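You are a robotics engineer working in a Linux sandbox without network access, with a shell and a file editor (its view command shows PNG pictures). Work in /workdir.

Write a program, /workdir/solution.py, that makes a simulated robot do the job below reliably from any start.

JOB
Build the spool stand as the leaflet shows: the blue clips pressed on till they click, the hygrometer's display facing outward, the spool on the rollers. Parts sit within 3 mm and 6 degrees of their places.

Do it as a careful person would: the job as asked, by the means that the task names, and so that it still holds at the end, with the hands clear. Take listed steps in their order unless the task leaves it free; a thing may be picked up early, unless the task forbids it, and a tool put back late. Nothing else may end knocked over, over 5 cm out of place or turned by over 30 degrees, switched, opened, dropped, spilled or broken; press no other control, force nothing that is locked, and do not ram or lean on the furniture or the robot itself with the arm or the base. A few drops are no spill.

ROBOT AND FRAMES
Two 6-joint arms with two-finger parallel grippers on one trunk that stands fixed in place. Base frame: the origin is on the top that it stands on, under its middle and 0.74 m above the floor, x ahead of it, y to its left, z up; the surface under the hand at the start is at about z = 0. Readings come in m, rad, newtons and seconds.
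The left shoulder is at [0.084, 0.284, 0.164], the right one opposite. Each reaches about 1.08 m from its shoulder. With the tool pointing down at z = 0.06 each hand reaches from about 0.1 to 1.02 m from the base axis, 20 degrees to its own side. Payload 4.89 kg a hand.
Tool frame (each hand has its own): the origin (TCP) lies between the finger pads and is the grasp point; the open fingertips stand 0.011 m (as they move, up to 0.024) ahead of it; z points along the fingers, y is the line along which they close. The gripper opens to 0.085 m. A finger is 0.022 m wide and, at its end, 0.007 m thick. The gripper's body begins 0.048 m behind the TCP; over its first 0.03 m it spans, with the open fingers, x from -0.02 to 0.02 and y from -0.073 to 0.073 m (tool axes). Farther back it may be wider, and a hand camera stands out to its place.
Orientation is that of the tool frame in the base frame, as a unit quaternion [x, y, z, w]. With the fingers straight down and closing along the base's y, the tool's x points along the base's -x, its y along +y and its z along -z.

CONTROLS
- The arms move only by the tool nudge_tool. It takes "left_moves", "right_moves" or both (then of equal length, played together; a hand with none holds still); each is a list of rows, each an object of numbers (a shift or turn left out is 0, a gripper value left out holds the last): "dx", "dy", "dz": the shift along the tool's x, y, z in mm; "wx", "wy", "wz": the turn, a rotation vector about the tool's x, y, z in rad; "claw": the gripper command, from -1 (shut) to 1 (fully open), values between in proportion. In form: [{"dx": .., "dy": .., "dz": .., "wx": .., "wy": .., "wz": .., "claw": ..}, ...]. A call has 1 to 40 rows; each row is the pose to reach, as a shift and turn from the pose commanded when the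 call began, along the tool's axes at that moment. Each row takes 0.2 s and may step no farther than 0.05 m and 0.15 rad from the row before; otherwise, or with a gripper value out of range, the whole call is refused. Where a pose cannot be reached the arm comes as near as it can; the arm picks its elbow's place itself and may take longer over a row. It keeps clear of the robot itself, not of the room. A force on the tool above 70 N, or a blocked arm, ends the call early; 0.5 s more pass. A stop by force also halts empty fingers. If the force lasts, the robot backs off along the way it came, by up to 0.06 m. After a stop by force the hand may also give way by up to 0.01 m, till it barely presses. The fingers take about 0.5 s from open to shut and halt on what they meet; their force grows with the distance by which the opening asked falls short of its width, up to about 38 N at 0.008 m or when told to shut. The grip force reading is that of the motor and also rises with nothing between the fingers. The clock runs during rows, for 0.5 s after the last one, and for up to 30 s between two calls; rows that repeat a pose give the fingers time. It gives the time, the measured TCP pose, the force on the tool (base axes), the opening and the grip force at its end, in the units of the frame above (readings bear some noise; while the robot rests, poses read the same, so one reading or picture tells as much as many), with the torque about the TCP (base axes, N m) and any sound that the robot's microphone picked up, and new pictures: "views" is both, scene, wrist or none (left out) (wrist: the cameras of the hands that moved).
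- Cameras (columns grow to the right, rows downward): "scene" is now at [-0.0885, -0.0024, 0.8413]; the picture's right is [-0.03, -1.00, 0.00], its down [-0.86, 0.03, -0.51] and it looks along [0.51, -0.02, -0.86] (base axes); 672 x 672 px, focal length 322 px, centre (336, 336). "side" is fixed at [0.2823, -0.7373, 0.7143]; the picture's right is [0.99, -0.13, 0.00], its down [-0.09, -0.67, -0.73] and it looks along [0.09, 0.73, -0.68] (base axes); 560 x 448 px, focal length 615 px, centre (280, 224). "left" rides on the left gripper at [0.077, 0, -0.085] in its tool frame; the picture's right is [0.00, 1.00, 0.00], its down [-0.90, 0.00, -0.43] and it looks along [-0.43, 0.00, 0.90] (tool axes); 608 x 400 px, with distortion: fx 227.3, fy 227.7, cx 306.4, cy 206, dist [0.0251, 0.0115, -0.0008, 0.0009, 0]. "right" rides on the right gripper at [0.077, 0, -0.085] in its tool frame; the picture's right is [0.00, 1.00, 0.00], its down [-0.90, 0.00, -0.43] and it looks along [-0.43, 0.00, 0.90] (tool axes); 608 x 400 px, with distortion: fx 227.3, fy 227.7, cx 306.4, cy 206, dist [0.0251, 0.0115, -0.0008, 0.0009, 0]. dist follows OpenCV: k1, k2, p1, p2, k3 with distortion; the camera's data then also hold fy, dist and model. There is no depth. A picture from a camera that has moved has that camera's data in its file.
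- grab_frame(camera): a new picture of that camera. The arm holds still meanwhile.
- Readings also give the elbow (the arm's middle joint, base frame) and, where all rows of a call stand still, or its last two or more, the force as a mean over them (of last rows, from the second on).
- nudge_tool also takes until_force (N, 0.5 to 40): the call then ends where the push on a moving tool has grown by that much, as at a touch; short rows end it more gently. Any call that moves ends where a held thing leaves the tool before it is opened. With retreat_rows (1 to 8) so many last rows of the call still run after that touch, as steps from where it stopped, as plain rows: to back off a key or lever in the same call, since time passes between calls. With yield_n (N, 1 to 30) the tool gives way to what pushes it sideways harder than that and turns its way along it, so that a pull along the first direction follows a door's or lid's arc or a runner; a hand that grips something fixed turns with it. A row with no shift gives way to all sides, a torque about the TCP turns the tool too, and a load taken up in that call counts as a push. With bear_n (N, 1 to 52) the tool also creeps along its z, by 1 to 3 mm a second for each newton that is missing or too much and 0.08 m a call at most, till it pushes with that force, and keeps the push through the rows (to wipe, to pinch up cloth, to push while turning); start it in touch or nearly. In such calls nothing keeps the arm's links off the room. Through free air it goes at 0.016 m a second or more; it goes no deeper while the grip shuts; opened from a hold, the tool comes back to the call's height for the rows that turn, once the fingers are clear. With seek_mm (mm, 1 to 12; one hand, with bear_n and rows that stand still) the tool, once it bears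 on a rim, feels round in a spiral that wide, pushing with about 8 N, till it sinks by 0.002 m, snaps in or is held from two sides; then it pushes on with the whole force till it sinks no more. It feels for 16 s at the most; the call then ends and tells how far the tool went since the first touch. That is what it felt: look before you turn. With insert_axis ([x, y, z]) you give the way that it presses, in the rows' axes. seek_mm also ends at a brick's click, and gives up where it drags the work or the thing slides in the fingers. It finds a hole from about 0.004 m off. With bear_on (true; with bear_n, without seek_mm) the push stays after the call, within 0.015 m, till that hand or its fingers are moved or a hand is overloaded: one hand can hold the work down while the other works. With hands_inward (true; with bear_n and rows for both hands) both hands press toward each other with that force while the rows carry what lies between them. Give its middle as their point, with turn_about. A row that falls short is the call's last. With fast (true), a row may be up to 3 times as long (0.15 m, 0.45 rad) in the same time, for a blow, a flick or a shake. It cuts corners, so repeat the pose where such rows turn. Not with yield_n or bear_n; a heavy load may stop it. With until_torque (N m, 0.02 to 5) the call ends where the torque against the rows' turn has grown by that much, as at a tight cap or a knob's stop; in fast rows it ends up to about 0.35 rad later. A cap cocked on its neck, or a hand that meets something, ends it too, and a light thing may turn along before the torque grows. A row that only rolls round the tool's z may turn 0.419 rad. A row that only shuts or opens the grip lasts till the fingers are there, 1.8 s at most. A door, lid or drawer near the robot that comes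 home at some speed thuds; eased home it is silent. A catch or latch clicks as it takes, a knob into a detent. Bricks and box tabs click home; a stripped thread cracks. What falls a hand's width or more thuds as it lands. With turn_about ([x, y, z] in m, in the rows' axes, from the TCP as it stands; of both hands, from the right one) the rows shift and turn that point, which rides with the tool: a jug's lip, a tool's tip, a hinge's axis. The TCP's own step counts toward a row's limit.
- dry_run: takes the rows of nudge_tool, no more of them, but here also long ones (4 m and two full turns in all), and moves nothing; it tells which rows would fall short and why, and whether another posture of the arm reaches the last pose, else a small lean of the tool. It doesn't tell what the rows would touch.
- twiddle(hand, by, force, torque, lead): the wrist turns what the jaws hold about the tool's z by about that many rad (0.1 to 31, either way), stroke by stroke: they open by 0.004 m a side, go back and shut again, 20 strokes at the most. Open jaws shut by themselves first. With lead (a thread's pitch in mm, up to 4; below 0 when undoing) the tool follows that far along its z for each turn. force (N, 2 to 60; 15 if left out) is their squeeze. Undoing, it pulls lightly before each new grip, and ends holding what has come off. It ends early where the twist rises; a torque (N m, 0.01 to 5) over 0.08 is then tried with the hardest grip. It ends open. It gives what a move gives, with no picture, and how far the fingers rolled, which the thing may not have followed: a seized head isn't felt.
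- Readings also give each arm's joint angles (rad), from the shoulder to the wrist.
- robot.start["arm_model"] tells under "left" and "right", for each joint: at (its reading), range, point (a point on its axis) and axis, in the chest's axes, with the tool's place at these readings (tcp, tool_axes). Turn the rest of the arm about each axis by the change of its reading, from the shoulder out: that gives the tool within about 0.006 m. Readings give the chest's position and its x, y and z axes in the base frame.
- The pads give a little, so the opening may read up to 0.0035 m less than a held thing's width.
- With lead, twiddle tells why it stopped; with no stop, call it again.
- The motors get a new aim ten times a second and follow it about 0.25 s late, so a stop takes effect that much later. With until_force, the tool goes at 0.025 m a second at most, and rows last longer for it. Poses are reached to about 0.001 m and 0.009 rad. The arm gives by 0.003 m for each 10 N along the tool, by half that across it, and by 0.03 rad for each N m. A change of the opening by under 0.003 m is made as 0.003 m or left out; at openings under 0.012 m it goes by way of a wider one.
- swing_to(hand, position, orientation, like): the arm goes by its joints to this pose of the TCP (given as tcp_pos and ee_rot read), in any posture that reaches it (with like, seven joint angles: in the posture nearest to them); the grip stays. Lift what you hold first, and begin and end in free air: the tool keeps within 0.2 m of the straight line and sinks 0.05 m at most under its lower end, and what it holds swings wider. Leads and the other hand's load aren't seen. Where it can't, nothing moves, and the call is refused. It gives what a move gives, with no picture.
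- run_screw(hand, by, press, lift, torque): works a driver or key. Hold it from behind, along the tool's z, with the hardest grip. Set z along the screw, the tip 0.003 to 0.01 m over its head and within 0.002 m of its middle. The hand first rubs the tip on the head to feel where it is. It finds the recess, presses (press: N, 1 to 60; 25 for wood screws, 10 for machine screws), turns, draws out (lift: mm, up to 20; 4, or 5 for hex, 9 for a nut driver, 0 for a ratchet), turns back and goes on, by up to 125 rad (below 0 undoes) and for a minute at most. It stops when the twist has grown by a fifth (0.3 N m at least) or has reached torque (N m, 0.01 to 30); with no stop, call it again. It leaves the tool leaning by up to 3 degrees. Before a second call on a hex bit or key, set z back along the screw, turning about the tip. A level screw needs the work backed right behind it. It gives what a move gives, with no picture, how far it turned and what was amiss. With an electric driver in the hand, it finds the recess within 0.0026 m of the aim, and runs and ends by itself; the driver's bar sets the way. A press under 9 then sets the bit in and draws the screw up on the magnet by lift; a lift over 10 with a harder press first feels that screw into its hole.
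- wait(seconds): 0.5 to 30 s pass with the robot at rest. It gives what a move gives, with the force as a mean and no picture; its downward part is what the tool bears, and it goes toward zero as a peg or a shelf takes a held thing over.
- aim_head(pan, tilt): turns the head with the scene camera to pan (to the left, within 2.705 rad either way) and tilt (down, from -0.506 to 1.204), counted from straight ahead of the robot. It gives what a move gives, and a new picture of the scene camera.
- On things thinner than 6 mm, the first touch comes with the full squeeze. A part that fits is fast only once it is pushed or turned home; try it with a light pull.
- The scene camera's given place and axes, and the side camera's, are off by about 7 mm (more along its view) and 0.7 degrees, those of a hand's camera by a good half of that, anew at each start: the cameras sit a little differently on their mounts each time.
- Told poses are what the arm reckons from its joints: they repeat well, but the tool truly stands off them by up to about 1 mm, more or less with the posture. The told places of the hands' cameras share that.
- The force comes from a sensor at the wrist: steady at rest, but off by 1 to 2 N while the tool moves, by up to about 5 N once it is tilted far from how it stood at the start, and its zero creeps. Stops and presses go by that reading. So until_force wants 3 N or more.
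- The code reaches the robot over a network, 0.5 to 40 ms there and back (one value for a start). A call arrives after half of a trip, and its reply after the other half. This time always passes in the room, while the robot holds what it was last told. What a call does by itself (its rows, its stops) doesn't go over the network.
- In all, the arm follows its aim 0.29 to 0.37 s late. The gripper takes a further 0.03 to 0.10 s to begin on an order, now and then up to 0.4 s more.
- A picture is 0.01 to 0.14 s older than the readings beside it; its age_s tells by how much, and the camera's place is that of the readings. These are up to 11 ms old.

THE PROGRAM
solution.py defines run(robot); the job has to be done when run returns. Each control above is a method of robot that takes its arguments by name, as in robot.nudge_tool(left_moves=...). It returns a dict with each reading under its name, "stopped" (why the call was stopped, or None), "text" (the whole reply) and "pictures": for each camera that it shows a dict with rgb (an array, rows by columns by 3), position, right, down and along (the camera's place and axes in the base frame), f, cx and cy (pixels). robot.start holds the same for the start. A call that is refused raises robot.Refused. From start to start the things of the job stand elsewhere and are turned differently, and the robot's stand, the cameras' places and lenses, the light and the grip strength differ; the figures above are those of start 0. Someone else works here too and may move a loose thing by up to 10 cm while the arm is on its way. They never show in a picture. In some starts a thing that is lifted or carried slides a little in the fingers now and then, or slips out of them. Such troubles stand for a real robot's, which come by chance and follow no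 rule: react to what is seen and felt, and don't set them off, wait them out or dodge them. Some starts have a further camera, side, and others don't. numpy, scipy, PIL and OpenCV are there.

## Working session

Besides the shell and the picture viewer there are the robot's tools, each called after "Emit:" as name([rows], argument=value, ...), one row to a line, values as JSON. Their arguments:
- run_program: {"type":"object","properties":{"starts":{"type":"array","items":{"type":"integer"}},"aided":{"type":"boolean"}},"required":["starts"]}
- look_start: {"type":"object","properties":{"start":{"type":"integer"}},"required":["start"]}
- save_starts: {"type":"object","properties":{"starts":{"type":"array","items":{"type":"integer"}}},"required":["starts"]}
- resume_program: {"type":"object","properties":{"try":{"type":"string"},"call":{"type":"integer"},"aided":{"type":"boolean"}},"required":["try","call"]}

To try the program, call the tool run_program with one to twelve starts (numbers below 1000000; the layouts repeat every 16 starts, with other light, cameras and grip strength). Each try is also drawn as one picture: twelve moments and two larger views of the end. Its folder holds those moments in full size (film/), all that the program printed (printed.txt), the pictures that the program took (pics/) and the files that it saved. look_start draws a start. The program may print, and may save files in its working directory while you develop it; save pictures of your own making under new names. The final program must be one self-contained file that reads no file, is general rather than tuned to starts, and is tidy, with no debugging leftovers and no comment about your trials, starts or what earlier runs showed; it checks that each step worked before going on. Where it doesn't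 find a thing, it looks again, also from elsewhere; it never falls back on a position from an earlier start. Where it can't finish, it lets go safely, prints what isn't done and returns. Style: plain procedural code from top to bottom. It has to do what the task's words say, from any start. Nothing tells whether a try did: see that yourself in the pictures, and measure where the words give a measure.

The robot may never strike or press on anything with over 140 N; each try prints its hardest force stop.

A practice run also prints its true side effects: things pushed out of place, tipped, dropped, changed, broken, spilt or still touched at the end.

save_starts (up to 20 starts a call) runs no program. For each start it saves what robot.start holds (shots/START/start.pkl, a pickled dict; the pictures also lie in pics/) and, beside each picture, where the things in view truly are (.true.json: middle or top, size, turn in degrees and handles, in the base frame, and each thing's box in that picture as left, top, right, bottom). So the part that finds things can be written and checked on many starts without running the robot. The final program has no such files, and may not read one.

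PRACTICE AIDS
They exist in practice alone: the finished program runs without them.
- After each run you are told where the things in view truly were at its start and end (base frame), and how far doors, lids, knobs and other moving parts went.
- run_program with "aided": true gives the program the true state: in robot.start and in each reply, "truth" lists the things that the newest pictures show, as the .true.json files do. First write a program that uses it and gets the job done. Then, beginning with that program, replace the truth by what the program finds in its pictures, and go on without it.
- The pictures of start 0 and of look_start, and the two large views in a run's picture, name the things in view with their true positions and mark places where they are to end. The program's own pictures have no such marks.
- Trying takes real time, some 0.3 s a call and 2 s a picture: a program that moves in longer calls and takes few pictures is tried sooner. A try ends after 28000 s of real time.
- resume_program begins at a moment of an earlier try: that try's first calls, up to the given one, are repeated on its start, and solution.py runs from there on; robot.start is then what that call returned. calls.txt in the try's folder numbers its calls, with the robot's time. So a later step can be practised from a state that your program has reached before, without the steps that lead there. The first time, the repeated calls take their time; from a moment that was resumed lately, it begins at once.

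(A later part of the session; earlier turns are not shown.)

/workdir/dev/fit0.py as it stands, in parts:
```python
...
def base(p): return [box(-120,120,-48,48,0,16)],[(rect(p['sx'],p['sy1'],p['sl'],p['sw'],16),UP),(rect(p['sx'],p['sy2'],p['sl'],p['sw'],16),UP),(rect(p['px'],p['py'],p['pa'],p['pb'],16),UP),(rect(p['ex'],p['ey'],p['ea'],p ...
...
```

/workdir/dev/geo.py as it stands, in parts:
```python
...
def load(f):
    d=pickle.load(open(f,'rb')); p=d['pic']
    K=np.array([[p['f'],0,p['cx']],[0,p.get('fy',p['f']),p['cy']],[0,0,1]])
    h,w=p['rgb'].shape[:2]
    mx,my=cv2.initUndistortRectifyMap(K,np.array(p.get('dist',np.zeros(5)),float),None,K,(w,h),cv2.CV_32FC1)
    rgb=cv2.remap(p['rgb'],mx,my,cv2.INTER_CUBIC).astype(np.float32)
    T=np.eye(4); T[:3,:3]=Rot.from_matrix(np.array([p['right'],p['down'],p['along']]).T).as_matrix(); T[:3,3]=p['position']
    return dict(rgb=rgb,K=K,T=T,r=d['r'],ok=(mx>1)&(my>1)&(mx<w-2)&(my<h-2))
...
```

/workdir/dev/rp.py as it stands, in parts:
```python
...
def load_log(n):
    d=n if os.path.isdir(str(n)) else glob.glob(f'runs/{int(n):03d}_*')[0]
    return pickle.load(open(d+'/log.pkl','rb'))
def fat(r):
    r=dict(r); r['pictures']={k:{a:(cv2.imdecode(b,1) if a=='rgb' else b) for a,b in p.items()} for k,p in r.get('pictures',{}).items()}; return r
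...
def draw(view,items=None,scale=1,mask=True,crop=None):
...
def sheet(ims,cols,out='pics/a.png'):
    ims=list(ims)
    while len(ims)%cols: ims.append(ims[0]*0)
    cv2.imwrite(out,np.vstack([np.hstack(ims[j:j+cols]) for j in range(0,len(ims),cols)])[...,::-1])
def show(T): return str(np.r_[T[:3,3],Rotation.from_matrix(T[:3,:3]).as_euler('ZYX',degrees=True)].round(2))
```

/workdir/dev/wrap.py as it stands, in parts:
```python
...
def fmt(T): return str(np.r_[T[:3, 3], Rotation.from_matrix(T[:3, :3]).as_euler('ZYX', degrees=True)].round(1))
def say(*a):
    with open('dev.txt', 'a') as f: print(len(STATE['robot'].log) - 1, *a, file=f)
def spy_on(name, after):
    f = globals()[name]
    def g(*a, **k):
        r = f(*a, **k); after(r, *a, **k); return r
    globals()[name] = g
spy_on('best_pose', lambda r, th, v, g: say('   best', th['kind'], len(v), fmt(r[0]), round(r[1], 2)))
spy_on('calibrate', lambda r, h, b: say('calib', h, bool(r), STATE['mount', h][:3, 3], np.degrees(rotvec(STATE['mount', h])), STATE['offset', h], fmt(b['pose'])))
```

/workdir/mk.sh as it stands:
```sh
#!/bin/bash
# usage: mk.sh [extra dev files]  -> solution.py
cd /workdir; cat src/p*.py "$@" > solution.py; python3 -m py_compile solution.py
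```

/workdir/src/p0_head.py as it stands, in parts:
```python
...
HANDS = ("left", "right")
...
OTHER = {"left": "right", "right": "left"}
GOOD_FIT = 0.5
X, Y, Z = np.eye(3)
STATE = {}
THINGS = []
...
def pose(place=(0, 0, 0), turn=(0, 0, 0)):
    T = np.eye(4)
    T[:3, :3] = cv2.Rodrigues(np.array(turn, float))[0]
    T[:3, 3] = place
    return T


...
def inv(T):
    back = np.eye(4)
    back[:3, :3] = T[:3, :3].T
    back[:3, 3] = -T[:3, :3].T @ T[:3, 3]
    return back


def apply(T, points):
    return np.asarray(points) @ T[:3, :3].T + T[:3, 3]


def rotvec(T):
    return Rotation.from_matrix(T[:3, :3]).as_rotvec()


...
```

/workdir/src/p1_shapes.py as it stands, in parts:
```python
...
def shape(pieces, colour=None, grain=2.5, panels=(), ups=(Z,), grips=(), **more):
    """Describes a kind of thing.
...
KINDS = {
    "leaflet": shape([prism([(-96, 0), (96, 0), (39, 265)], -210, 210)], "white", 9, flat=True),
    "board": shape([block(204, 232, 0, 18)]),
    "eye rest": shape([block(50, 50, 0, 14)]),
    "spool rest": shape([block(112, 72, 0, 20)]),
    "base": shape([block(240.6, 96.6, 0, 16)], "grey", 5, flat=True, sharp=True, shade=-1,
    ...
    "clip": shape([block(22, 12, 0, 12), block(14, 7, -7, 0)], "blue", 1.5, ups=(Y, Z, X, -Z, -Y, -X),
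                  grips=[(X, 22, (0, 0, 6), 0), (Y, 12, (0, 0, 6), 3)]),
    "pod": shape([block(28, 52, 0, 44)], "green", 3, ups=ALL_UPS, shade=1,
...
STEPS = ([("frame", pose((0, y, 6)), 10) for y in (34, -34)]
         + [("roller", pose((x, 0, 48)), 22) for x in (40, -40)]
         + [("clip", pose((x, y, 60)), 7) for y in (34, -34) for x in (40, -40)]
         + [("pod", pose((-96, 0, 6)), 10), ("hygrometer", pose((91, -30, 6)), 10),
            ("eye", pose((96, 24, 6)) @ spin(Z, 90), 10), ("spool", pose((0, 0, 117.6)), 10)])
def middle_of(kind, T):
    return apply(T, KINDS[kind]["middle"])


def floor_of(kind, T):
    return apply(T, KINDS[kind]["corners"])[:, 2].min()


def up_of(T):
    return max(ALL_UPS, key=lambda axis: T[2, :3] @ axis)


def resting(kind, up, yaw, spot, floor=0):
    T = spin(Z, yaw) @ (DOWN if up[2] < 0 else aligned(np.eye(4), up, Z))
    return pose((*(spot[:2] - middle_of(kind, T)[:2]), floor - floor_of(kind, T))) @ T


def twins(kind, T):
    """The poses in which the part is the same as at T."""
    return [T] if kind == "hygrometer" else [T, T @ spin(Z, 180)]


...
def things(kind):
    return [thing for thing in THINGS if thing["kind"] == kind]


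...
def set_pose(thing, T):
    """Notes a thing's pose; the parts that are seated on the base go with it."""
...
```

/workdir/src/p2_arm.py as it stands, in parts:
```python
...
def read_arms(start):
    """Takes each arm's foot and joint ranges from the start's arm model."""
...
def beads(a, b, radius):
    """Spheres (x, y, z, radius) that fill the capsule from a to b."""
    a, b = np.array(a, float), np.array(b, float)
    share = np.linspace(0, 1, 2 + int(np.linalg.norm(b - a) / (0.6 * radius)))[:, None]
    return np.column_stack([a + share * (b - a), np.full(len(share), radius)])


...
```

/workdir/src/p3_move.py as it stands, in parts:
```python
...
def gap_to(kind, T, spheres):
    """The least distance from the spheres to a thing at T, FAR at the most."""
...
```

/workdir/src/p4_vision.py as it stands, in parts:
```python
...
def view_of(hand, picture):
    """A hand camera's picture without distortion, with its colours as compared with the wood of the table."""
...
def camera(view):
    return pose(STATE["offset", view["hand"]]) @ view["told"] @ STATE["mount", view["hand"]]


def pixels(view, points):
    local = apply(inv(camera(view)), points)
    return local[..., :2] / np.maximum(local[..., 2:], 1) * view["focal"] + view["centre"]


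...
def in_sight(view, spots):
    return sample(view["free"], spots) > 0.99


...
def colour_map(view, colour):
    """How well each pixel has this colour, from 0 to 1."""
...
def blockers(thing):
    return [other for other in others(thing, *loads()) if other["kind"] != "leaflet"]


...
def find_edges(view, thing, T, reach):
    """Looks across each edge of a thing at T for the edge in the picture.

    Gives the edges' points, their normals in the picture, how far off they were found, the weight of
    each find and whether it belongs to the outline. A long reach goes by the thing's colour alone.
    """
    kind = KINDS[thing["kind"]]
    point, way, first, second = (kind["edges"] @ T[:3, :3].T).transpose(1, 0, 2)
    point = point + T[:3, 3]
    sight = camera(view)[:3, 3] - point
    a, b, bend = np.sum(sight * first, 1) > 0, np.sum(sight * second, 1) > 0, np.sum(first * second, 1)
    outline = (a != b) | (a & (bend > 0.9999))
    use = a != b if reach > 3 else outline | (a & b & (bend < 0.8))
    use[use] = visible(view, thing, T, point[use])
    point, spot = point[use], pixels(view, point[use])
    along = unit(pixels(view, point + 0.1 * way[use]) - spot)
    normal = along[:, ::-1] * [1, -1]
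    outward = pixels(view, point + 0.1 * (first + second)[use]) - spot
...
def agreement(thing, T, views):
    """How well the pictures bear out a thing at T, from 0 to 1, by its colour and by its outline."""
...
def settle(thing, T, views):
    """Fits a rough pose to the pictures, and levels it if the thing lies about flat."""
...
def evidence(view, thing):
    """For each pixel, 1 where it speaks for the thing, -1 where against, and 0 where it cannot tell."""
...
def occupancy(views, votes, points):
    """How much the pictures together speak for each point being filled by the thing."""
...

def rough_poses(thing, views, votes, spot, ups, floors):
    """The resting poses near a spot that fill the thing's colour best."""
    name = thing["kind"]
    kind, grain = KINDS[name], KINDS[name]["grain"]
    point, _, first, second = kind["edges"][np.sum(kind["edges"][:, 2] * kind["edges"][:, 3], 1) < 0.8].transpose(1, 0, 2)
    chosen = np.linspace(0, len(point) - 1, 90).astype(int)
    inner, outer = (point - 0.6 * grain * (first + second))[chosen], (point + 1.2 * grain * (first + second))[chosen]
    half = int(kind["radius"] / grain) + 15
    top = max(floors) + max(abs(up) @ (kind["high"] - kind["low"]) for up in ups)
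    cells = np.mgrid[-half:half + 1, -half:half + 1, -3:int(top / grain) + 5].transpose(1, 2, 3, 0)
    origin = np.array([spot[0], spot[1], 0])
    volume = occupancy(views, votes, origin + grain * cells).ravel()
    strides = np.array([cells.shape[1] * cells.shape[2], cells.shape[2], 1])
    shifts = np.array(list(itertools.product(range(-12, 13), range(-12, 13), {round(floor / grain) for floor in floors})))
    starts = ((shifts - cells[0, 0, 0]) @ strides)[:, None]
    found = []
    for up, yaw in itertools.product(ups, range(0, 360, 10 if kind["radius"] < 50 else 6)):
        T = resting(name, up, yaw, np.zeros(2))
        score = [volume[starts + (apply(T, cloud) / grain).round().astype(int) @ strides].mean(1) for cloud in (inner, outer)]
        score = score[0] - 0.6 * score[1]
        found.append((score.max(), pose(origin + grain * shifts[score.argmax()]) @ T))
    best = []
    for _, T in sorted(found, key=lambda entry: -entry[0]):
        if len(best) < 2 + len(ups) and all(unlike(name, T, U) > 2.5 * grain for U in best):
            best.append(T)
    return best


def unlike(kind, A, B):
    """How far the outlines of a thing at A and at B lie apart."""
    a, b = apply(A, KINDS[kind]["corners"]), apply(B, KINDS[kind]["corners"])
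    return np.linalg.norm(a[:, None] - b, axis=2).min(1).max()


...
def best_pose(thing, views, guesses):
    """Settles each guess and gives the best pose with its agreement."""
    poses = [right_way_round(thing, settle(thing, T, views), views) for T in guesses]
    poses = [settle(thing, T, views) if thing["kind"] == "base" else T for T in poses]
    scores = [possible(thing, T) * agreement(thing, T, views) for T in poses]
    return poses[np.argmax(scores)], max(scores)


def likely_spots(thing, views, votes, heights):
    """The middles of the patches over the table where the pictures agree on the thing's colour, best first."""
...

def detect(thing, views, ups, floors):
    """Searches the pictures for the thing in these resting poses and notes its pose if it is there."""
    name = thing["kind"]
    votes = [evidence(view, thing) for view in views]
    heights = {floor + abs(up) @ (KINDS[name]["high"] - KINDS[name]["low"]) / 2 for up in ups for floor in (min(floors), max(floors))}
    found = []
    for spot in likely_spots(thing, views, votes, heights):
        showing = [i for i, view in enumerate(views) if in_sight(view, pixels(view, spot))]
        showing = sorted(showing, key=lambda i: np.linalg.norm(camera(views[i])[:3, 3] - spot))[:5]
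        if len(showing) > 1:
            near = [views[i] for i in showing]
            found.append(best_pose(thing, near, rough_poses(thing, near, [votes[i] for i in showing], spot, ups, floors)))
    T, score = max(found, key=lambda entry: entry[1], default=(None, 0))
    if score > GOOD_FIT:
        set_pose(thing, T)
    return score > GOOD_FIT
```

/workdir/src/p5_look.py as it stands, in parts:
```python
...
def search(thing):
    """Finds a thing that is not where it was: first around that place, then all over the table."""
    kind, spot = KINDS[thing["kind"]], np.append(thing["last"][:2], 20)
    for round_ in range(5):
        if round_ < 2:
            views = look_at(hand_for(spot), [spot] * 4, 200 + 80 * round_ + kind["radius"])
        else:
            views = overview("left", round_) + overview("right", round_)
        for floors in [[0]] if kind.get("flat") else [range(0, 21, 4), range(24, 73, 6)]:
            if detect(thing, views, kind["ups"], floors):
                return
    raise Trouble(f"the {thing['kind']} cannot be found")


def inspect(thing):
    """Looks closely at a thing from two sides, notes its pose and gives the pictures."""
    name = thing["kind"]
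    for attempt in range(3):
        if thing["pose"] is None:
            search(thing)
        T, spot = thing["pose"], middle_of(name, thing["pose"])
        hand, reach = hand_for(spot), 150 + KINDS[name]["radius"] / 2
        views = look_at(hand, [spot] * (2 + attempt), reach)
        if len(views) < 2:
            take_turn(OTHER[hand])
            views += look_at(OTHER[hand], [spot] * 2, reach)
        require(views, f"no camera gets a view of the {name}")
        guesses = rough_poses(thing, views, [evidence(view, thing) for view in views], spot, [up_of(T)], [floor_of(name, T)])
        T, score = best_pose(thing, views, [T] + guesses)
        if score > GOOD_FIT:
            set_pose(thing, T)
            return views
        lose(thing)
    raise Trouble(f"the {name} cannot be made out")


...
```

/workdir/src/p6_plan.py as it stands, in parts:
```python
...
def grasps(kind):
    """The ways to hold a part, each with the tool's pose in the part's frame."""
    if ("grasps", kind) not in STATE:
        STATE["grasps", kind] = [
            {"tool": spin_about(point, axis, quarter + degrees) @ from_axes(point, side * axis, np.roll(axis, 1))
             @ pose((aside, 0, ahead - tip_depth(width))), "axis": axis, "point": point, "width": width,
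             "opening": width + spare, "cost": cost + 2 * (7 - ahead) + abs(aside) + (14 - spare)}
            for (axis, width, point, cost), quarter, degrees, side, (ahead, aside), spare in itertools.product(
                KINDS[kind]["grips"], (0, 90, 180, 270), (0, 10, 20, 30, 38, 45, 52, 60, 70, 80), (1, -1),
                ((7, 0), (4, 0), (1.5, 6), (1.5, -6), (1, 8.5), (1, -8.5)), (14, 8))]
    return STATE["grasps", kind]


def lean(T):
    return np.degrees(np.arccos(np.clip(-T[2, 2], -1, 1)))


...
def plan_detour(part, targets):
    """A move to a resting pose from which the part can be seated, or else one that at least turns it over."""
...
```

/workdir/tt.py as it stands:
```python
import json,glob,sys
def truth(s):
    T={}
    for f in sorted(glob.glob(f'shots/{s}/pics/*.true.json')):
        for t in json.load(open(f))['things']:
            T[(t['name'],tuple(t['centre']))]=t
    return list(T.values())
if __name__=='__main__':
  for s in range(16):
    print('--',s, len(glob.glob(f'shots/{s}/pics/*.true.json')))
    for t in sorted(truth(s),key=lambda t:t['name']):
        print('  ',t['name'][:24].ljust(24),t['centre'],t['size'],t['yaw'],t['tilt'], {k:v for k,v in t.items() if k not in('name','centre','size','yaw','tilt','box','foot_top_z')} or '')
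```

```bash
cd /workdir && sed -i 's/grips=\[(X, 22, (0, 0, 6), 0), (Y, 12, (0, 0, 6), 3)\]/grips=[(X, 22, (0, 0, 6), 0), (Y, 12, (0, 0, 6), 3), (Z, 19, (0, 0, 2.5), 8)]/' src/p1_shapes.py && timeout 250 python3 dev/pl.py 5 11 && python3 - <<'EOF'
p='/workdir/dev/wrap.py'; s=open(p).read()
s=s[:s.index("spy_on('best_pose'")]
s+='''def near_truth(th):
    N = {'clip':'clip','frame':'frame','roller':'roller','pod':'pod','hygrometer':'hygrom','eye':'filament eye','spool':'sample spool','base':'base','leaflet':'leaflet'}
    for name, kw, r in STATE['robot'].log[::-1]:
        if name == 'grab_frame':
            c = [t for t in r.get('truth', []) if N[th['kind']] in t['name']]
            if not c or th['pose'] is None: return ''
            m = middle_of(th['kind'], th['pose']); t = min(c, key=lambda t: np.linalg.norm(1000 * np.array(t['centre']) - m))
            return f"err {(m - 1000 * np.array(t['centre'])).round(1)} y{t['yaw']} t{t['tilt']}"
LAST = {}
spy_on('agreement', lambda r, *a: LAST.update(a=round(r, 2)))
spy_on('best_pose', lambda r, th, v, g: r[1] > 0.3 and say('   best', th['kind'], len(v), fmt(r[0]), round(r[1], 2)))
spy_on('calibrate', lambda r, h, b: say('calib', h, bool(r), STATE['mount', h][:3, 3], np.degrees(rotvec(STATE['mount', h])), STATE['offset', h], fmt(b['pose'])))
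spy_on('inspect', lambda r, th: say('inspect', th['kind'], fmt(th['pose']), near_truth(th)))
spy_on('refit', lambda r, th, v, f: say('  refit', th['kind'], fmt(th['pose']), LAST['a'], near_truth(th)))
spy_on('lower', lambda r, h, T, f: say('  lower', f, None if r is None else round(r, 1), (STATE['tool', h][:2, 3] - T[:2, 3]).round(1)))
spy_on('seated', lambda r, p, home, v: say('  seated', p['kind'], r, LAST['a'], near_truth({**p, 'pose': home})))
spy_on('plan_move', lambda r, p, s, t: len(t) < 3 and say('plan', p['kind'], r and (r['hand'], r['park'], round(r['cost']), r['grasp']['width'], round(lean(s @ r['grasp']['tool'])))))
spy_on('pick', lambda r, p, plan, v: say('  picked gap', round(STATE['gap', plan['hand']], 1)))
spy_on('press', lambda r, *a: say('  pressed'))
_rl = refit_load
def refit_load(h, v):
    a = STATE['load', h]['held']; _rl(h, v); b = STATE['load', h]['held']; k = STATE['load', h]['part']
    say('  in hand', (middle_of(k['kind'], b) - middle_of(k['kind'], a)).round(1), np.degrees(rotvec(b @ inv(a))).round(1), round(agreement(k, k['pose'], [dict(v, free=v['bare'])]), 2), near_truth(k))
_T = Trouble
class Trouble(Exception):
    def __init__(s, m):
        super().__init__(m); say('TROUBLE', m, LAST.get('a'))
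_look = look
def look(h):
    import copy
    v = _look(h); STATE['robot'].log[-1][2]['dev'] = copy.deepcopy(dict(things=THINGS, state={k: x for k, x in STATE.items() if k[0] in ('mount', 'offset', 'load', 'calibrated', 'wood', 'tool', 'gap', 'joints')}, caller=sys._getframe(1).f_code.co_name))
    return v
'''
open(p,'w').write(s)
EOF
./mk.sh dev/wrap.py
```

```text
5 10 fra:l/4/0 fra:l/4/0 rol:r/10/0 rol:r/10/0 cli:DETOURl/35/0 cli:r/68/45 cli:DETOURr/10/0 cli:DETOURr1/18/0 pod:r/4/0 hyg:r/7/10 eye:r/12/20 spo:r/4/0
11 8 fra:l/4/0 fra:l/4/0 rol:l/10/0 rol:l/10/0 cli:l/68/45 cli:l/69/45 cli:DETOURr/9/0 cli:DETOURl/30/10 pod:l/3/0 hyg:l/4/0 eye:l1/14/10 spo:r/4/0
```

Emit:
run_program(starts=[0], aided=true)

```text
start 0: the program ran to its end; ended at 569 s after 304 calls; force stops 0; side effects: none; picture: runs/016_start0/film.png
truly, at the start (base frame, m): stand base middle [0.436, -0.057, 0.008], turned 91.0 degrees; orange side frame middle [0.417, 0.205, 0.033], turned -90.0 degrees; white roller middle [0.347, 0.244, 0.026], turned -90.0 degrees; orange side frame middle [0.463, 0.205, 0.033], turned -90.0 degrees; white roller middle [0.347, 0.164, 0.026], turned -90.0 degrees; green desiccant pod middle [0.288, -0.234, 0.022], turned -89.0 degrees; black hygrometer middle [0.484, -0.22, 0.019], turned -113.0 degrees; yellow filament eye middle [0.194, -0.305, 0.04], turned -119.0 degrees; small sample spool middle [0.432, -0.335, 0.084], turned -93.0 degrees; blue axle clip middle [0.298, 0.396, 0.006], turned 85.0 degrees; blue axle clip middle [0.398, 0.372, 0.006], turned -22.0 degrees; blue axle clip middle [0.261, -0.024, 0.006], turned 116.0 degrees; blue axle clip middle [0.526, 0.273, 0.006], turned -144.0 degrees; leaflet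 middle [0.645, 0.013, 0.133], turned -88.0 degrees; spool rest middle [0.432, -0.333, 0.01], turned -93.0 degrees; parts board middle [0.365, 0.205, 0.009], turned -90.0 degrees
truly, at the end (base frame, m): stand base middle [0.436, -0.057, 0.008], turned 91.0 degrees; orange side frame middle [0.402, -0.057, 0.033], turned -89.0 degrees; white roller middle [0.436, -0.097, 0.048], turned -89.0 degrees; orange side frame middle [0.47, -0.056, 0.033], turned -89.0 degrees; white roller middle [0.435, -0.017, 0.048], turned -89.0 degrees; green desiccant pod middle [0.288, -0.234, 0.022], turned -89.0 degrees; black hygrometer middle [0.484, -0.22, 0.019], turned -113.0 degrees; yellow filament eye middle [0.194, -0.305, 0.04], turned -119.0 degrees; small sample spool middle [0.432, -0.335, 0.084], turned -93.0 degrees; blue axle clip middle [0.298, 0.396, 0.006], turned 85.0 degrees; blue axle clip middle [0.398, 0.372, 0.006], turned -22.0 degrees; blue axle clip middle [0.339, -0.028, 0.006], turned 123.0 degrees; blue axle clip middle [0.526, 0.273, 0.006], turned -144.0 degrees
Trying again: the clip cannot be grasped where it lies
Trying again: the clip cannot be grasped where it lies
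Trying again: the clip cannot be grasped where it lies
Trying again: the clip is not where it was
Trying again: the clip is not where it was
Trying again: the clip cannot be grasped where it lies
Left: ['clip', 'clip', 'clip', 'clip', 'pod', 'hygrometer', 'eye', 'spool']
```

```bash
cd /workdir; grep -v "   best" runs/016_start0/dev.txt | cut -c1-170; grep "best clip" runs/016_start0/dev.txt | tail -8
```

```text
60 calib right True [0.61 0.77 6.33] [-0.4  -0.05  0.14] [-0.11  0.01  0.32] [435.8 -56.2   0.   91.1   0.    0. ]
85 calib left True [-3.37  2.16  0.08] [-0.04  0.28  0.17] [-0.26  0.83  0.55] [435.8 -56.3   0.   91.3  -0.    0. ]
91 inspect frame [416.8 204.8   6.9  90.1   0.    0. ] err [-0.2 -0.2  0.9] y-90.0 t0
91 plan frame ('left', 0, 1, 8, 0)
95   refit frame [416.8 204.8   6.8  90.1   0.    0. ] 0.92 err [-0.2 -0.2  0.8] y-90.0 t0
97   refit frame [417.  204.6   6.8  90.1   0.    0. ] 0.85 err [ 0.  -0.4  0.8] y-90.0 t0
99   picked gap 7.9
102   in hand [0.1 0.3 0. ] [ 0.  -0.   0.1] 0.83 err [ 0.2 -0.4  0.3] y-89.0 t0
102   refit base [436.1 -56.5   0.   91.2  -0.    0. ] 0.91 err [0.1 0.5 0. ] y91.0 t0
104   lower 3.5 0.8 [-0.1 -0.4]
107   seated frame True 0.92 err [ 0.1 -0.3  0. ] y-89.0 t0
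113 inspect frame [463.  204.8   7.  -89.9   0.   -0. ] err [-0.  -0.2  1. ] y-90.0 t0
113 plan frame ('left', 0, 0, 8, 0)
116   refit frame [463.1 204.8   7.  -89.9   0.   -0. ] 0.92 err [ 0.1 -0.2  1. ] y-90.0 t0
118   refit frame [463.2 204.7   6.9 -89.8   0.   -0. ] 0.89 err [ 0.2 -0.3  0.9] y-90.0 t0
120   picked gap 7.9
123   in hand [ 0.1  0.2 10.9] [ 0.1 -0.3 -0. ] 0.84 err [ 0.1 -0.2  0.4] y-89.0 t0
123   refit base [436.5 -56.7   0.   91.6  -0.    0. ] 0.8 err [0.5 0.3 0. ] y91.0 t0
125   lower 3.5 0.8 [-0.4  0.3]
128   seated frame True 0.91 err [ 0.5  0.3 -0. ] y-88.0 t0
134 inspect roller [347.  164.1  27.   90.2   0.    0. ] err [-0.   0.1  1. ] y-90.0 t90
134 plan roller ('left', 0, 5, 20.5, 0)
137   refit roller [346.9 164.1  26.9  90.2  -0.    0. ] 0.78 err [-0.1  0.1  0.9] y-90.0 t90
139   refit roller [347.2 164.2  26.5  90.1  -0.    0. ] 0.86 err [0.2 0.2 0.5] y-90.0 t90
141   picked gap 20.0
144   in hand [-0.3 -0.3 -0.1] [-0.   0.1 -0. ] 0.75 err [ 0.5 -0.1  0.1] y-89.0 t90
144   refit base [436.1 -56.3  -0.   91.4  -0.    0. ] 0.82 err [ 0.1  0.7 -0. ] y91.0 t0
146   lower 3.5 0.0 [-0.1 -0.2]
149   seated roller True 0.81 err [0.1 0.7 0. ] y-89.0 t90
155 inspect roller [346.8 243.7  26.9 -89.8  -0.   -0. ] err [-0.2 -0.3  0.9] y-90.0 t90
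155 plan roller ('left', 0, 5, 20.5, 0)
158   refit roller [346.8 243.8  26.8 -89.9  -0.   -0. ] 0.81 err [-0.2 -0.2  0.8] y-90.0 t90
160   refit roller [347.2 243.9  26.5 -89.9  -0.   -0. ] 0.85 err [ 0.2 -0.1  0.5] y-90.0 t90
162   picked gap 20.0
165   in hand [-0.3 -0.1 -0.2] [-0.  0. -0.] 0.83 err [0.5 0.3 0.2] y-89.0 t90
165   refit base [436.2 -56.1  -0.   91.5  -0.    0. ] 0.83 err [ 0.2  0.9 -0. ] y91.0 t0
167   lower 3.5 0.4 [-0.8 -0.2]
170   seated roller True 0.82 err [ 1.3  1.  -0. ] y-89.0 t90
199 inspect clip [341.7 -26.2  12.  -57.6  -0.  180. ] err [2.7 1.8 3.5] y123.0 t90
199 plan clip None
199 plan clip None
199 plan clip None
199 plan clip None
199 plan clip None
199 plan clip None
199 plan clip None
199 plan clip ('left', 0, 9, 22, 0)
199 plan clip None
199 plan clip ('left', 0, 9, 22, 0)
199 plan clip None
199 plan clip None
199 plan clip None
199 plan clip None
199 plan clip None
199 plan clip None
199 plan clip None
199 plan clip ('left', 1, 17, 22, 0)
199 plan clip None
199 plan clip ('left', 1, 17, 22, 0)
199 plan clip None
199 plan clip None
199 plan clip None
199 plan clip None
199 plan clip None
199 plan clip None
199 plan clip None
199 plan clip ('left', 0, 9, 22, 0)
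199 plan clip None
199 plan clip ('left', 0, 9, 22, 0)
199 plan clip None
199 TROUBLE the clip cannot be grasped where it lies 0.57
257 inspect clip [ 341.7  -26.2   12.   122.6    0.  -180. ] err [2.7 1.8 3.5] y123.0 t90
257 plan clip None
257 plan clip None
257 plan clip None
257 plan clip None
257 plan clip None
257 plan clip None
257 plan clip None
257 plan clip ('left', 0, 9, 22, 0)
257 plan clip None
257 plan clip ('left', 0, 9, 22, 0)
257 plan clip None
257 plan clip None
257 plan clip None
257 plan clip None
257 plan clip None
257 plan clip None
257 plan clip None
257 plan clip ('left', 1, 17, 22, 0)
257 plan clip None
257 plan clip ('left', 1, 17, 22, 0)
257 plan clip None
257 plan clip None
257 plan clip None
257 plan clip None
257 plan clip None
257 plan clip None
257 plan clip None
257 plan clip ('left', 0, 9, 22, 0)
257 plan clip None
257 plan clip ('left', 0, 9, 22, 0)
257 plan clip None
257 TROUBLE the clip cannot be grasped where it lies 0.56
265 inspect clip [338.4 -28.4  12.  126.9  -0.  180. ] err [-0.6 -0.4  3.5] y123.0 t90
265 plan clip None
265 plan clip None
265 plan clip None
265 plan clip None
265 plan clip None
265 plan clip None
265 plan clip None
265 plan clip ('left', 0, 9, 22, 0)
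265 plan clip None
265 plan clip ('left', 0, 9, 22, 0)
265 plan clip None
265 plan clip None
265 plan clip None
265 plan clip None
265 plan clip None
265 plan clip None
265 plan clip None
265 plan clip ('left', 1, 17, 22, 0)
265 plan clip None
265 plan clip ('left', 1, 17, 22, 0)
265 plan clip None
265 plan clip None
265 plan clip None
265 plan clip None
265 plan clip None
265 plan clip None
265 plan clip None
265 plan clip ('left', 0, 9, 22, 0)
265 plan clip None
265 plan clip ('left', 0, 9, 22, 0)
265 plan clip None
265 TROUBLE the clip cannot be grasped where it lies 0.57
273 inspect clip [ 338.8  -27.    15.6  113.9   -0.  -180. ] err [-0.2  1.   7.1] y123.0 t90
273 plan clip None
273 plan clip ('left', 0, 72, 12, 30)
276 TROUBLE the clip is not where it was 0.27
284 inspect clip [338.8 -27.1  16.  114.4  -0.  180. ] err [-0.2  0.9  7.5] y123.0 t90
284 plan clip None
284 plan clip ('left', 0, 72, 12, 30)
291 TROUBLE the clip is not where it was 0.33
299 inspect clip [ 341.2  -25.4   12.   125.6    0.  -180. ] err [2.2 2.6 3.5] y123.0 t90
299 plan clip None
299 plan clip None
299 plan clip None
299 plan clip None
299 plan clip None
299 plan clip None
299 plan clip None
299 plan clip ('right', 0, 8, 22, 0)
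299 plan clip None
299 plan clip ('left', 0, 12, 22, 0)
299 plan clip None
299 plan clip None
299 plan clip None
299 plan clip None
299 plan clip None
299 plan clip None
299 plan clip None
299 plan clip ('left', 1, 20, 22, 0)
299 plan clip None
299 plan clip ('left', 1, 20, 22, 0)
299 plan clip None
299 plan clip None
299 plan clip None
299 plan clip None
299 plan clip None
299 plan clip None
299 plan clip None
299 plan clip ('right', 0, 9, 22, 0)
299 plan clip None
299 plan clip ('right', 0, 9, 22, 0)
299 plan clip None
299 TROUBLE the clip cannot be grasped where it lies 0.87
219    best clip 4 [ 341.4  -26.6   12.   -60.2   -0.  -180. ] 0.58
229    best clip 3 [ 340.3  -28.2   12.   142.8    0.  -180. ] 0.44
243    best clip 4 [ 341.6  -26.4   12.   121.5   -0.  -180. ] 0.63
257    best clip 4 [ 341.7  -26.2   12.   122.6    0.  -180. ] 0.54
265    best clip 2 [338.4 -28.4  12.  126.9  -0.  180. ] 0.55
273    best clip 2 [ 338.8  -27.    15.6  113.9   -0.  -180. ] 0.52
284    best clip 2 [338.8 -27.1  16.  114.4  -0.  180. ] 0.52
299    best clip 2 [ 341.2  -25.4   12.   125.6    0.  -180. ] 0.56
```

```bash
cd /workdir && cat >> dev/rp.py <<'EOF'
def restore(L,i):
    """state as it was at picture call i; gives the view"""
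    d=L[i][2]['dev']; import copy; d=copy.deepcopy(d)
    if ('foot','left') not in STATE: read_arms(L[0][2] if 'arm_model' in L[0][2] else pickle.load(open('shots/0/start.pkl','rb')))
    STATE.update(d['state']); THINGS[:]=d['things']; h=L[i][1]['camera']
    v=view_of(h,fat(L[i][2])['pictures'][h]); v['call']=i; v['truth']=L[i][2].get('truth'); v['caller']=d['caller']; return v
def pics(L): return [i for i,e in enumerate(L) if e[0]=='grab_frame' and 'dev' in e[2]]
def zoom(v,th,T,scale=5,size=300): return np.ascontiguousarray(draw(v,[(th,T)],scale,False,(middle_of(th['kind'],T),size)))
EOF
cat > dev/o2.py <<'EOF'
exec(open('/workdir/dev/rp.py').read())
L=load_log(16); P=[i for i in pics(L) if 170<i<=199]; print(P)
V=[restore(L,i) for i in P]; c=things('clip'); th=min(c,key=lambda t:9e9 if t['pose'] is None else np.linalg.norm(t['pose'][:2,3]-[340,-28]))
T0=resting('clip',Y,123,np.array([339,-28.])); 
V=V[2:]
T1=settle(th,T0,V[-2:]); print(show(T1),agreement(th,T1,V[-2:]),show(th['pose']),agreement(th,th['pose'],V[-2:]))
ims=[zoom(v,th,T1,6,260) for v in V]+[zoom(v,th,th['pose'],6,260) for v in V]
for v in V: w=dict(v,rgb=np.dstack([255*colour_map(v,'blue')]*3)); ims.append(np.ascontiguousarray(draw(w,[],6,False,(middle_of('clip',T1),260))))
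sheet(ims,len(V))
votes=[evidence(v,th) for v in V[:4]]
for T in rough_poses(th,V[:4],votes,np.array([339,-28.]),KINDS['clip']['ups'],range(0,21,4)):
    U=settle(th,T,V[:4]); print(show(T),show(U),round(agreement(th,U,V[:4]),2))
print(agreement(th,settle(th,T0,V[:4]),V[:4]))
EOF
python3 dev/o2.py
```

```text
[173, 176, 179, 182, 186, 189, 192, 196, 199]
[336.55 -29.55   6.   122.45   0.    90.  ] 0.816750286553231 [ 342.    -25.79   12.    -56.86    0.   -180.  ] 0.49903712829641883
[338.57 -22.54  11.   100.   -90.     0.  ] [339.05 -21.74   6.02 129.76 -76.86 -36.16] 0.41
[342.67 -29.25  11.   -30.   -90.     0.  ] [342.66 -29.16   9.39  34.31 -74.38 -69.63] 0.5
[ 339.43  -22.54   11.   -100.     90.      0.  ] [338.24 -22.77  11.   -51.93  90.    39.76] 0.34
[343.61 -28.42  11.   -50.   -90.     0.  ] [342.64 -29.08   9.49  27.52 -74.76 -63.17] 0.52
[344.46 -28.43  11.   -10.   -90.     0.  ] [342.72 -28.98  11.   -43.74 -90.    28.34] 0.42
[339.43 -30.46  11.   -80.   -90.     0.  ] [342.11 -29.84  11.   -68.69 -90.     4.44] 0.48
[340.5 -26.5  12.  110.    0.  180. ] [ 341.31  -26.05    9.99  125.01   -5.39 -158.41] 0.54
[ 335.89  -28.42   11.   -130.    -90.      0.  ] [ 335.04  -26.29   11.   -112.99  -90.    -31.1 ] 0.47
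0.7950321379104573<sys>:0: UserWarning: Gimbal lock detected. Setting third angle to zero since it is not possible to uniquely determine all angles.
```

View /workdir/pics/a.png

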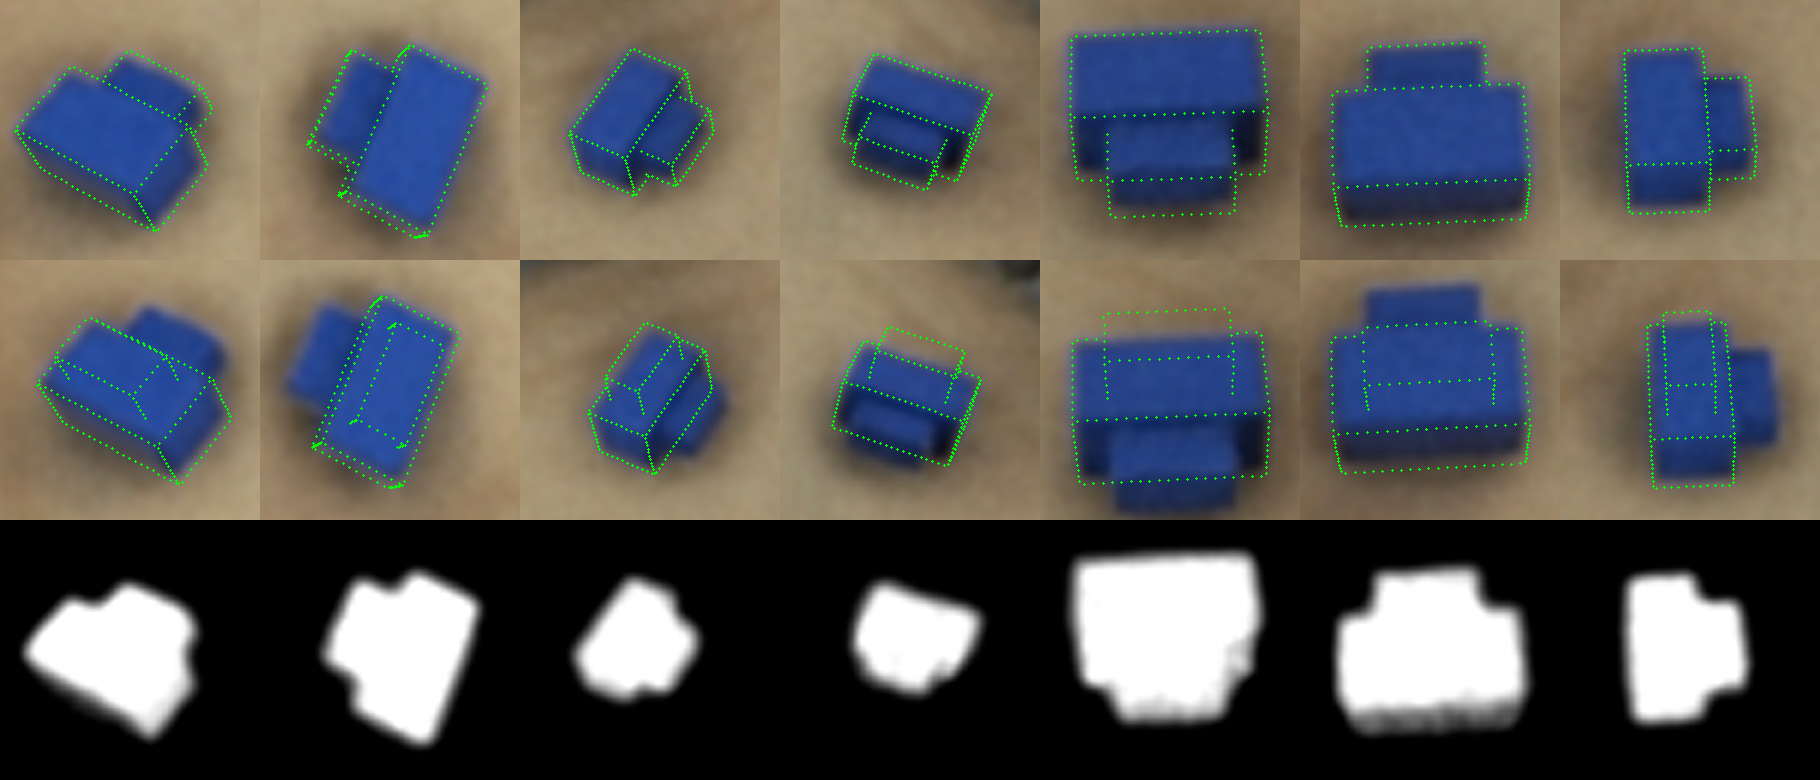

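```bash
cd /workdir && python3 - <<'EOF'
p='/workdir/src/p4_vision.py'; s=open(p).read()
old=s[s.index("def rough_poses"):s.index("def unlike")]
new='''def rough_poses(thing, views, votes, spot, ups, floors):
    """For each up and floor, the few resting poses near a spot that fill the thing's colour best."""
    name = thing["kind"]
    kind, grain = KINDS[name], KINDS[name]["grain"]
    point, _, first, second = kind["edges"][np.sum(kind["edges"][:, 2] * kind["edges"][:, 3], 1) < 0.8].transpose(1, 0, 2)
    chosen = np.linspace(0, len(point) - 1, 90).astype(int)
    inner, outer = (point - 0.6 * grain * (first + second))[chosen], (point + 1.2 * grain * (first + second))[chosen]
    half = int(kind["radius"] / grain) + 15
    top = max(floors) + max(abs(up) @ (kind["high"] - kind["low"]) for up in ups)
    cells = np.mgrid[-half:half + 1, -half:half + 1, -5:int(top / grain) + 5].transpose(1, 2, 3, 0)
    origin = np.array([spot[0], spot[1], 0])
    volume = occupancy(views, votes, origin + grain * cells).ravel()
    strides = np.array([cells.shape[1] * cells.shape[2], cells.shape[2], 1])
    shifts = np.array(list(itertools.product(range(-12, 13), range(-12, 13), [0])))
    starts = ((shifts - cells[0, 0, 0]) @ strides)[:, None]
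    ranked = []
    for up, floor in itertools.product(ups, floors):
        found, best = [], []
        for yaw in range(0, 360, 10 if kind["radius"] < 50 else 6):
            T = resting(name, up, yaw, np.zeros(2), floor)
            score = [volume[starts + (apply(T, cloud) / grain).round().astype(int) @ strides].mean(1) for cloud in (inner, outer)]
            score = score[0] - 0.6 * score[1]
            found.append((score.max(), pose(origin + grain * shifts[score.argmax()]) @ T))
        for score, T in sorted(found, key=lambda entry: -entry[0]):
            if (len(best) < 3 and all(unlike(name, T, U) > 2.5 * grain for _, U in best)
                    and all(unlike(name, T, U) > grain for _, U in ranked)):
                best.append((score, T))
        ranked += best
    most = max(score for score, _ in ranked)
    return [T for score, T in ranked if score >= most - 0.45]


'''
s=s.replace(old,new)
old=s[s.index("def detect"):]
new='''def floors_at(thing, spot):
    """The heights at which a thing near the spot may rest: on the table, in a slot or on another thing."""
    column = beads(np.append(spot[:2], 0), np.append(spot[:2], 80), KINDS[thing["kind"]]["radius"] / 2)
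    under = [other for other in blockers(thing) if gap_to(other["kind"], other["pose"], column) < 0]
    tops = [apply(other["pose"], KINDS[other["kind"]]["corners"])[:, 2].max() for other in under]
    return {0, *[2 * round(top / 2) for top in tops], *[KINDS[thing["kind"]].get("stands", 6) for _ in under]}


def detect(thing, views, as_laid_out=False):
    """Searches the pictures for the thing, in any resting pose or as at the start, and notes its pose if it is there."""
    kind = KINDS[thing["kind"]]
    as_laid_out = as_laid_out or kind.get("flat")
    ups, floors = (kind["ups"][:1], [kind.get("stands", 0)]) if as_laid_out else (kind["ups"], [0, 18, 60])
    votes = [evidence(view, thing) for view in views]
    heights = {floor + abs(up) @ (kind["high"] - kind["low"]) / 2 for up in ups for floor in floors}
    found = []
    for spot in likely_spots(thing, views, votes, heights):
        showing = [i for i, view in enumerate(views) if in_sight(view, pixels(view, spot))]
        showing = sorted(showing, key=lambda i: np.linalg.norm(camera(views[i])[:3, 3] - spot))[:5]
        if len(showing) > 1 and all(score < SURE_FIT for _, score in found):
            near = [views[i] for i in showing]
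            guesses = rough_poses(thing, near, [votes[i] for i in showing], spot, ups, floors if as_laid_out else floors_at(thing, spot))
            found.append(best_pose(thing, near, guesses))
    T, score = max(found, key=lambda entry: entry[1], default=(None, 0))
    if score > GOOD_FIT:
        set_pose(thing, T)
    return score > GOOD_FIT


'''
s=s.replace(old,new); open(p,'w').write(s)
p='/workdir/src/p0_head.py'; s=open(p).read()
s=s.replace("GOOD_FIT = 0.5","GOOD_FIT, SURE_FIT = 0.5, 0.7"); open(p,'w').write(s)
p='/workdir/src/p5_look.py'; s=open(p).read()
s=s.replace('''            kind = KINDS[thing["kind"]]
            if thing["pose"] is None and not detect(thing, views, kind["ups"][:1], [kind.get("stands", 0)]) and round_ > 1:
                detect(thing, views, kind["ups"], range(0, 21, 4))
''','''            if thing["pose"] is None and not detect(thing, views, as_laid_out=True) and round_ > 1:
                detect(thing, views)
''')
s=s.replace('''        for floors in [[0]] if kind.get("flat") else [range(0, 21, 4), range(24, 73, 6)]:
            if detect(thing, views, kind["ups"], floors):
                return
''','''        if detect(thing, views):
            return
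''')
s=s.replace('''        guesses = rough_poses(thing, views, [evidence(view, thing) for view in views], spot, [up_of(T)], [floor_of(name, T)])
        T, score = best_pose(thing, views, [T] + guesses)
''','''        votes = [evidence(view, thing) for view in views]
        T, score = best_pose(thing, views, [T] + rough_poses(thing, views, votes, spot, [up_of(T)], [floor_of(name, T)]))
        if score < SURE_FIT:
            T, score = best_pose(thing, views, [T] + rough_poses(thing, views, votes, spot, KINDS[name]["ups"], floors_at(thing, spot)))
''')
open(p,'w').write(s)
p='/workdir/src/p6_plan.py'; s=open(p).read()
s=s.replace("(1, 8.5), (1, -8.5))","(1, 8.5), (1, -8.5), (-3.7, 0))"); open(p,'w').write(s)
p='/workdir/dev/wrap.py'; s=open(p).read()
s=s.replace("len(t) < 3 and say('plan'","(len(t) < 3 and s is p['pose'] and sys._getframe(2).f_code.co_name == 'do_step') and say('plan'")
s+="spy_on('plan_detour', lambda r, p, t: say('detour', r[0] and (r[0]['hand'], r[0]['park'], round(r[0]['cost']), r[0]['grasp']['width'], fmt(r[1]))))\n"
open(p,'w').write(s)
EOF
cat > dev/o2.py <<'EOF'
exec(open('/workdir/dev/rp.py').read())
import warnings; warnings.simplefilter('ignore')
L=load_log(16); P=[i for i in pics(L) if 170<i<=199]
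V=[restore(L,i) for i in P]; c=things('clip'); th=min(c,key=lambda t:9e9 if t['pose'] is None else np.linalg.norm(t['pose'][:2,3]-[340,-28]))
bad=th['pose']; th['pose']=None
for vs in (V[:2],V[2:6]):
  t0=time.time(); th['pose']=None; print(detect(th,vs),show(th['pose']),time.time()-t0)
th['pose']=bad; base=things('base')[0]
for h in HANDS: STATE['aim',h]=STATE['tool',h]
t0=time.time(); p,rest=plan_detour(th,[base['pose']@o for o in twins('clip',STEPS[4][1])]); print(p and p['cost'],show(rest),time.time()-t0)
EOF
python3 dev/o2.py; python3 dev/sv.py runs/015_start0 runs/015_start1 runs/015_start2
```

```text
True [337.07 -29.59   6.37 -56.79   1.1  -90.77] 1.2983131408691406
True [336.98 -29.09   6.   123.    -0.    90.  ] 2.510861396789551
66.23777232635372 [242.5 -40.    6.  -90.    0.   90. ] 1.5437617301940918
runs/015_start0 12 [(array([-3.3,  1.1,  1.1]), array([-0.2,  0.8,  1.9])), (array([0.8, 0.5, 6.8]), array([-0.1,  0. ,  1.1]))]
    leaf:1.8/-0.5 spoo:0.2/0.1 base:0.7/0.0 fram:0.2/0.2 fram:0.1/0.4 roll:0.6/0.8 roll:0.6/0.5 clip:0.2/-0.0 clip:0.9/0.0 clip:1.3/0.0 clip:0.7/0.0 pod:0.6/-0.0 hygr:0.3/-0.0 eye:1.5/-0.3 boar:1.0/0.0 eye :no truth [ 192. -305.    7.] spoo:2.0/-0.0
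runs/015_start1 11 [(array([-1.1, -2.5, -3.4]), array([0.1, 0.1, 0.2])), (array([ 2.7,  7.2, -3.2]), array([-0.2, -0.1, -0.9]))]
    leaf:3.4/-0.5 spoo:0.5/0.0 base:0.2/-0.0 fram:0.4/0.5 fram:0.5/0.6 roll:0.3/0.3 roll:0.4/1.0 clip:1.0/0.0 clip:0.5/-0.0 clip:0.4/-0.0 clip:0.4/0.0 pod:1.5/-0.0 hygr:0.7/-0.0 eye:1.2/1.8 boar:1.1/0.0 eye :no truth [ 281. -395.    7.] spoo:1.7/0.0
runs/015_start2 11 [(array([-0.5, -1.4,  8.9]), array([-0. , -0.7, -0.5])), (array([1.9, 2.5, 8.5]), array([-0.2, -0. , -0. ]))]
    leaf:2.1/-0.5 spoo:0.8/0.1 base:0.5/0.0 fram:0.8/0.7 fram:0.6/1.2 roll:0.7/0.5 roll:0.9/0.9 clip:0.0/0.0 clip:1.6/0.0 clip:1.5/0.0 clip:0.5/0.0 pod:0.7/-0.0 hygr:0.6/-0.0 eye:0.9/0.1 boar:1.0/0.0 eye :no truth [ 243. -388.    7.] spoo:2.5/-0.0
```

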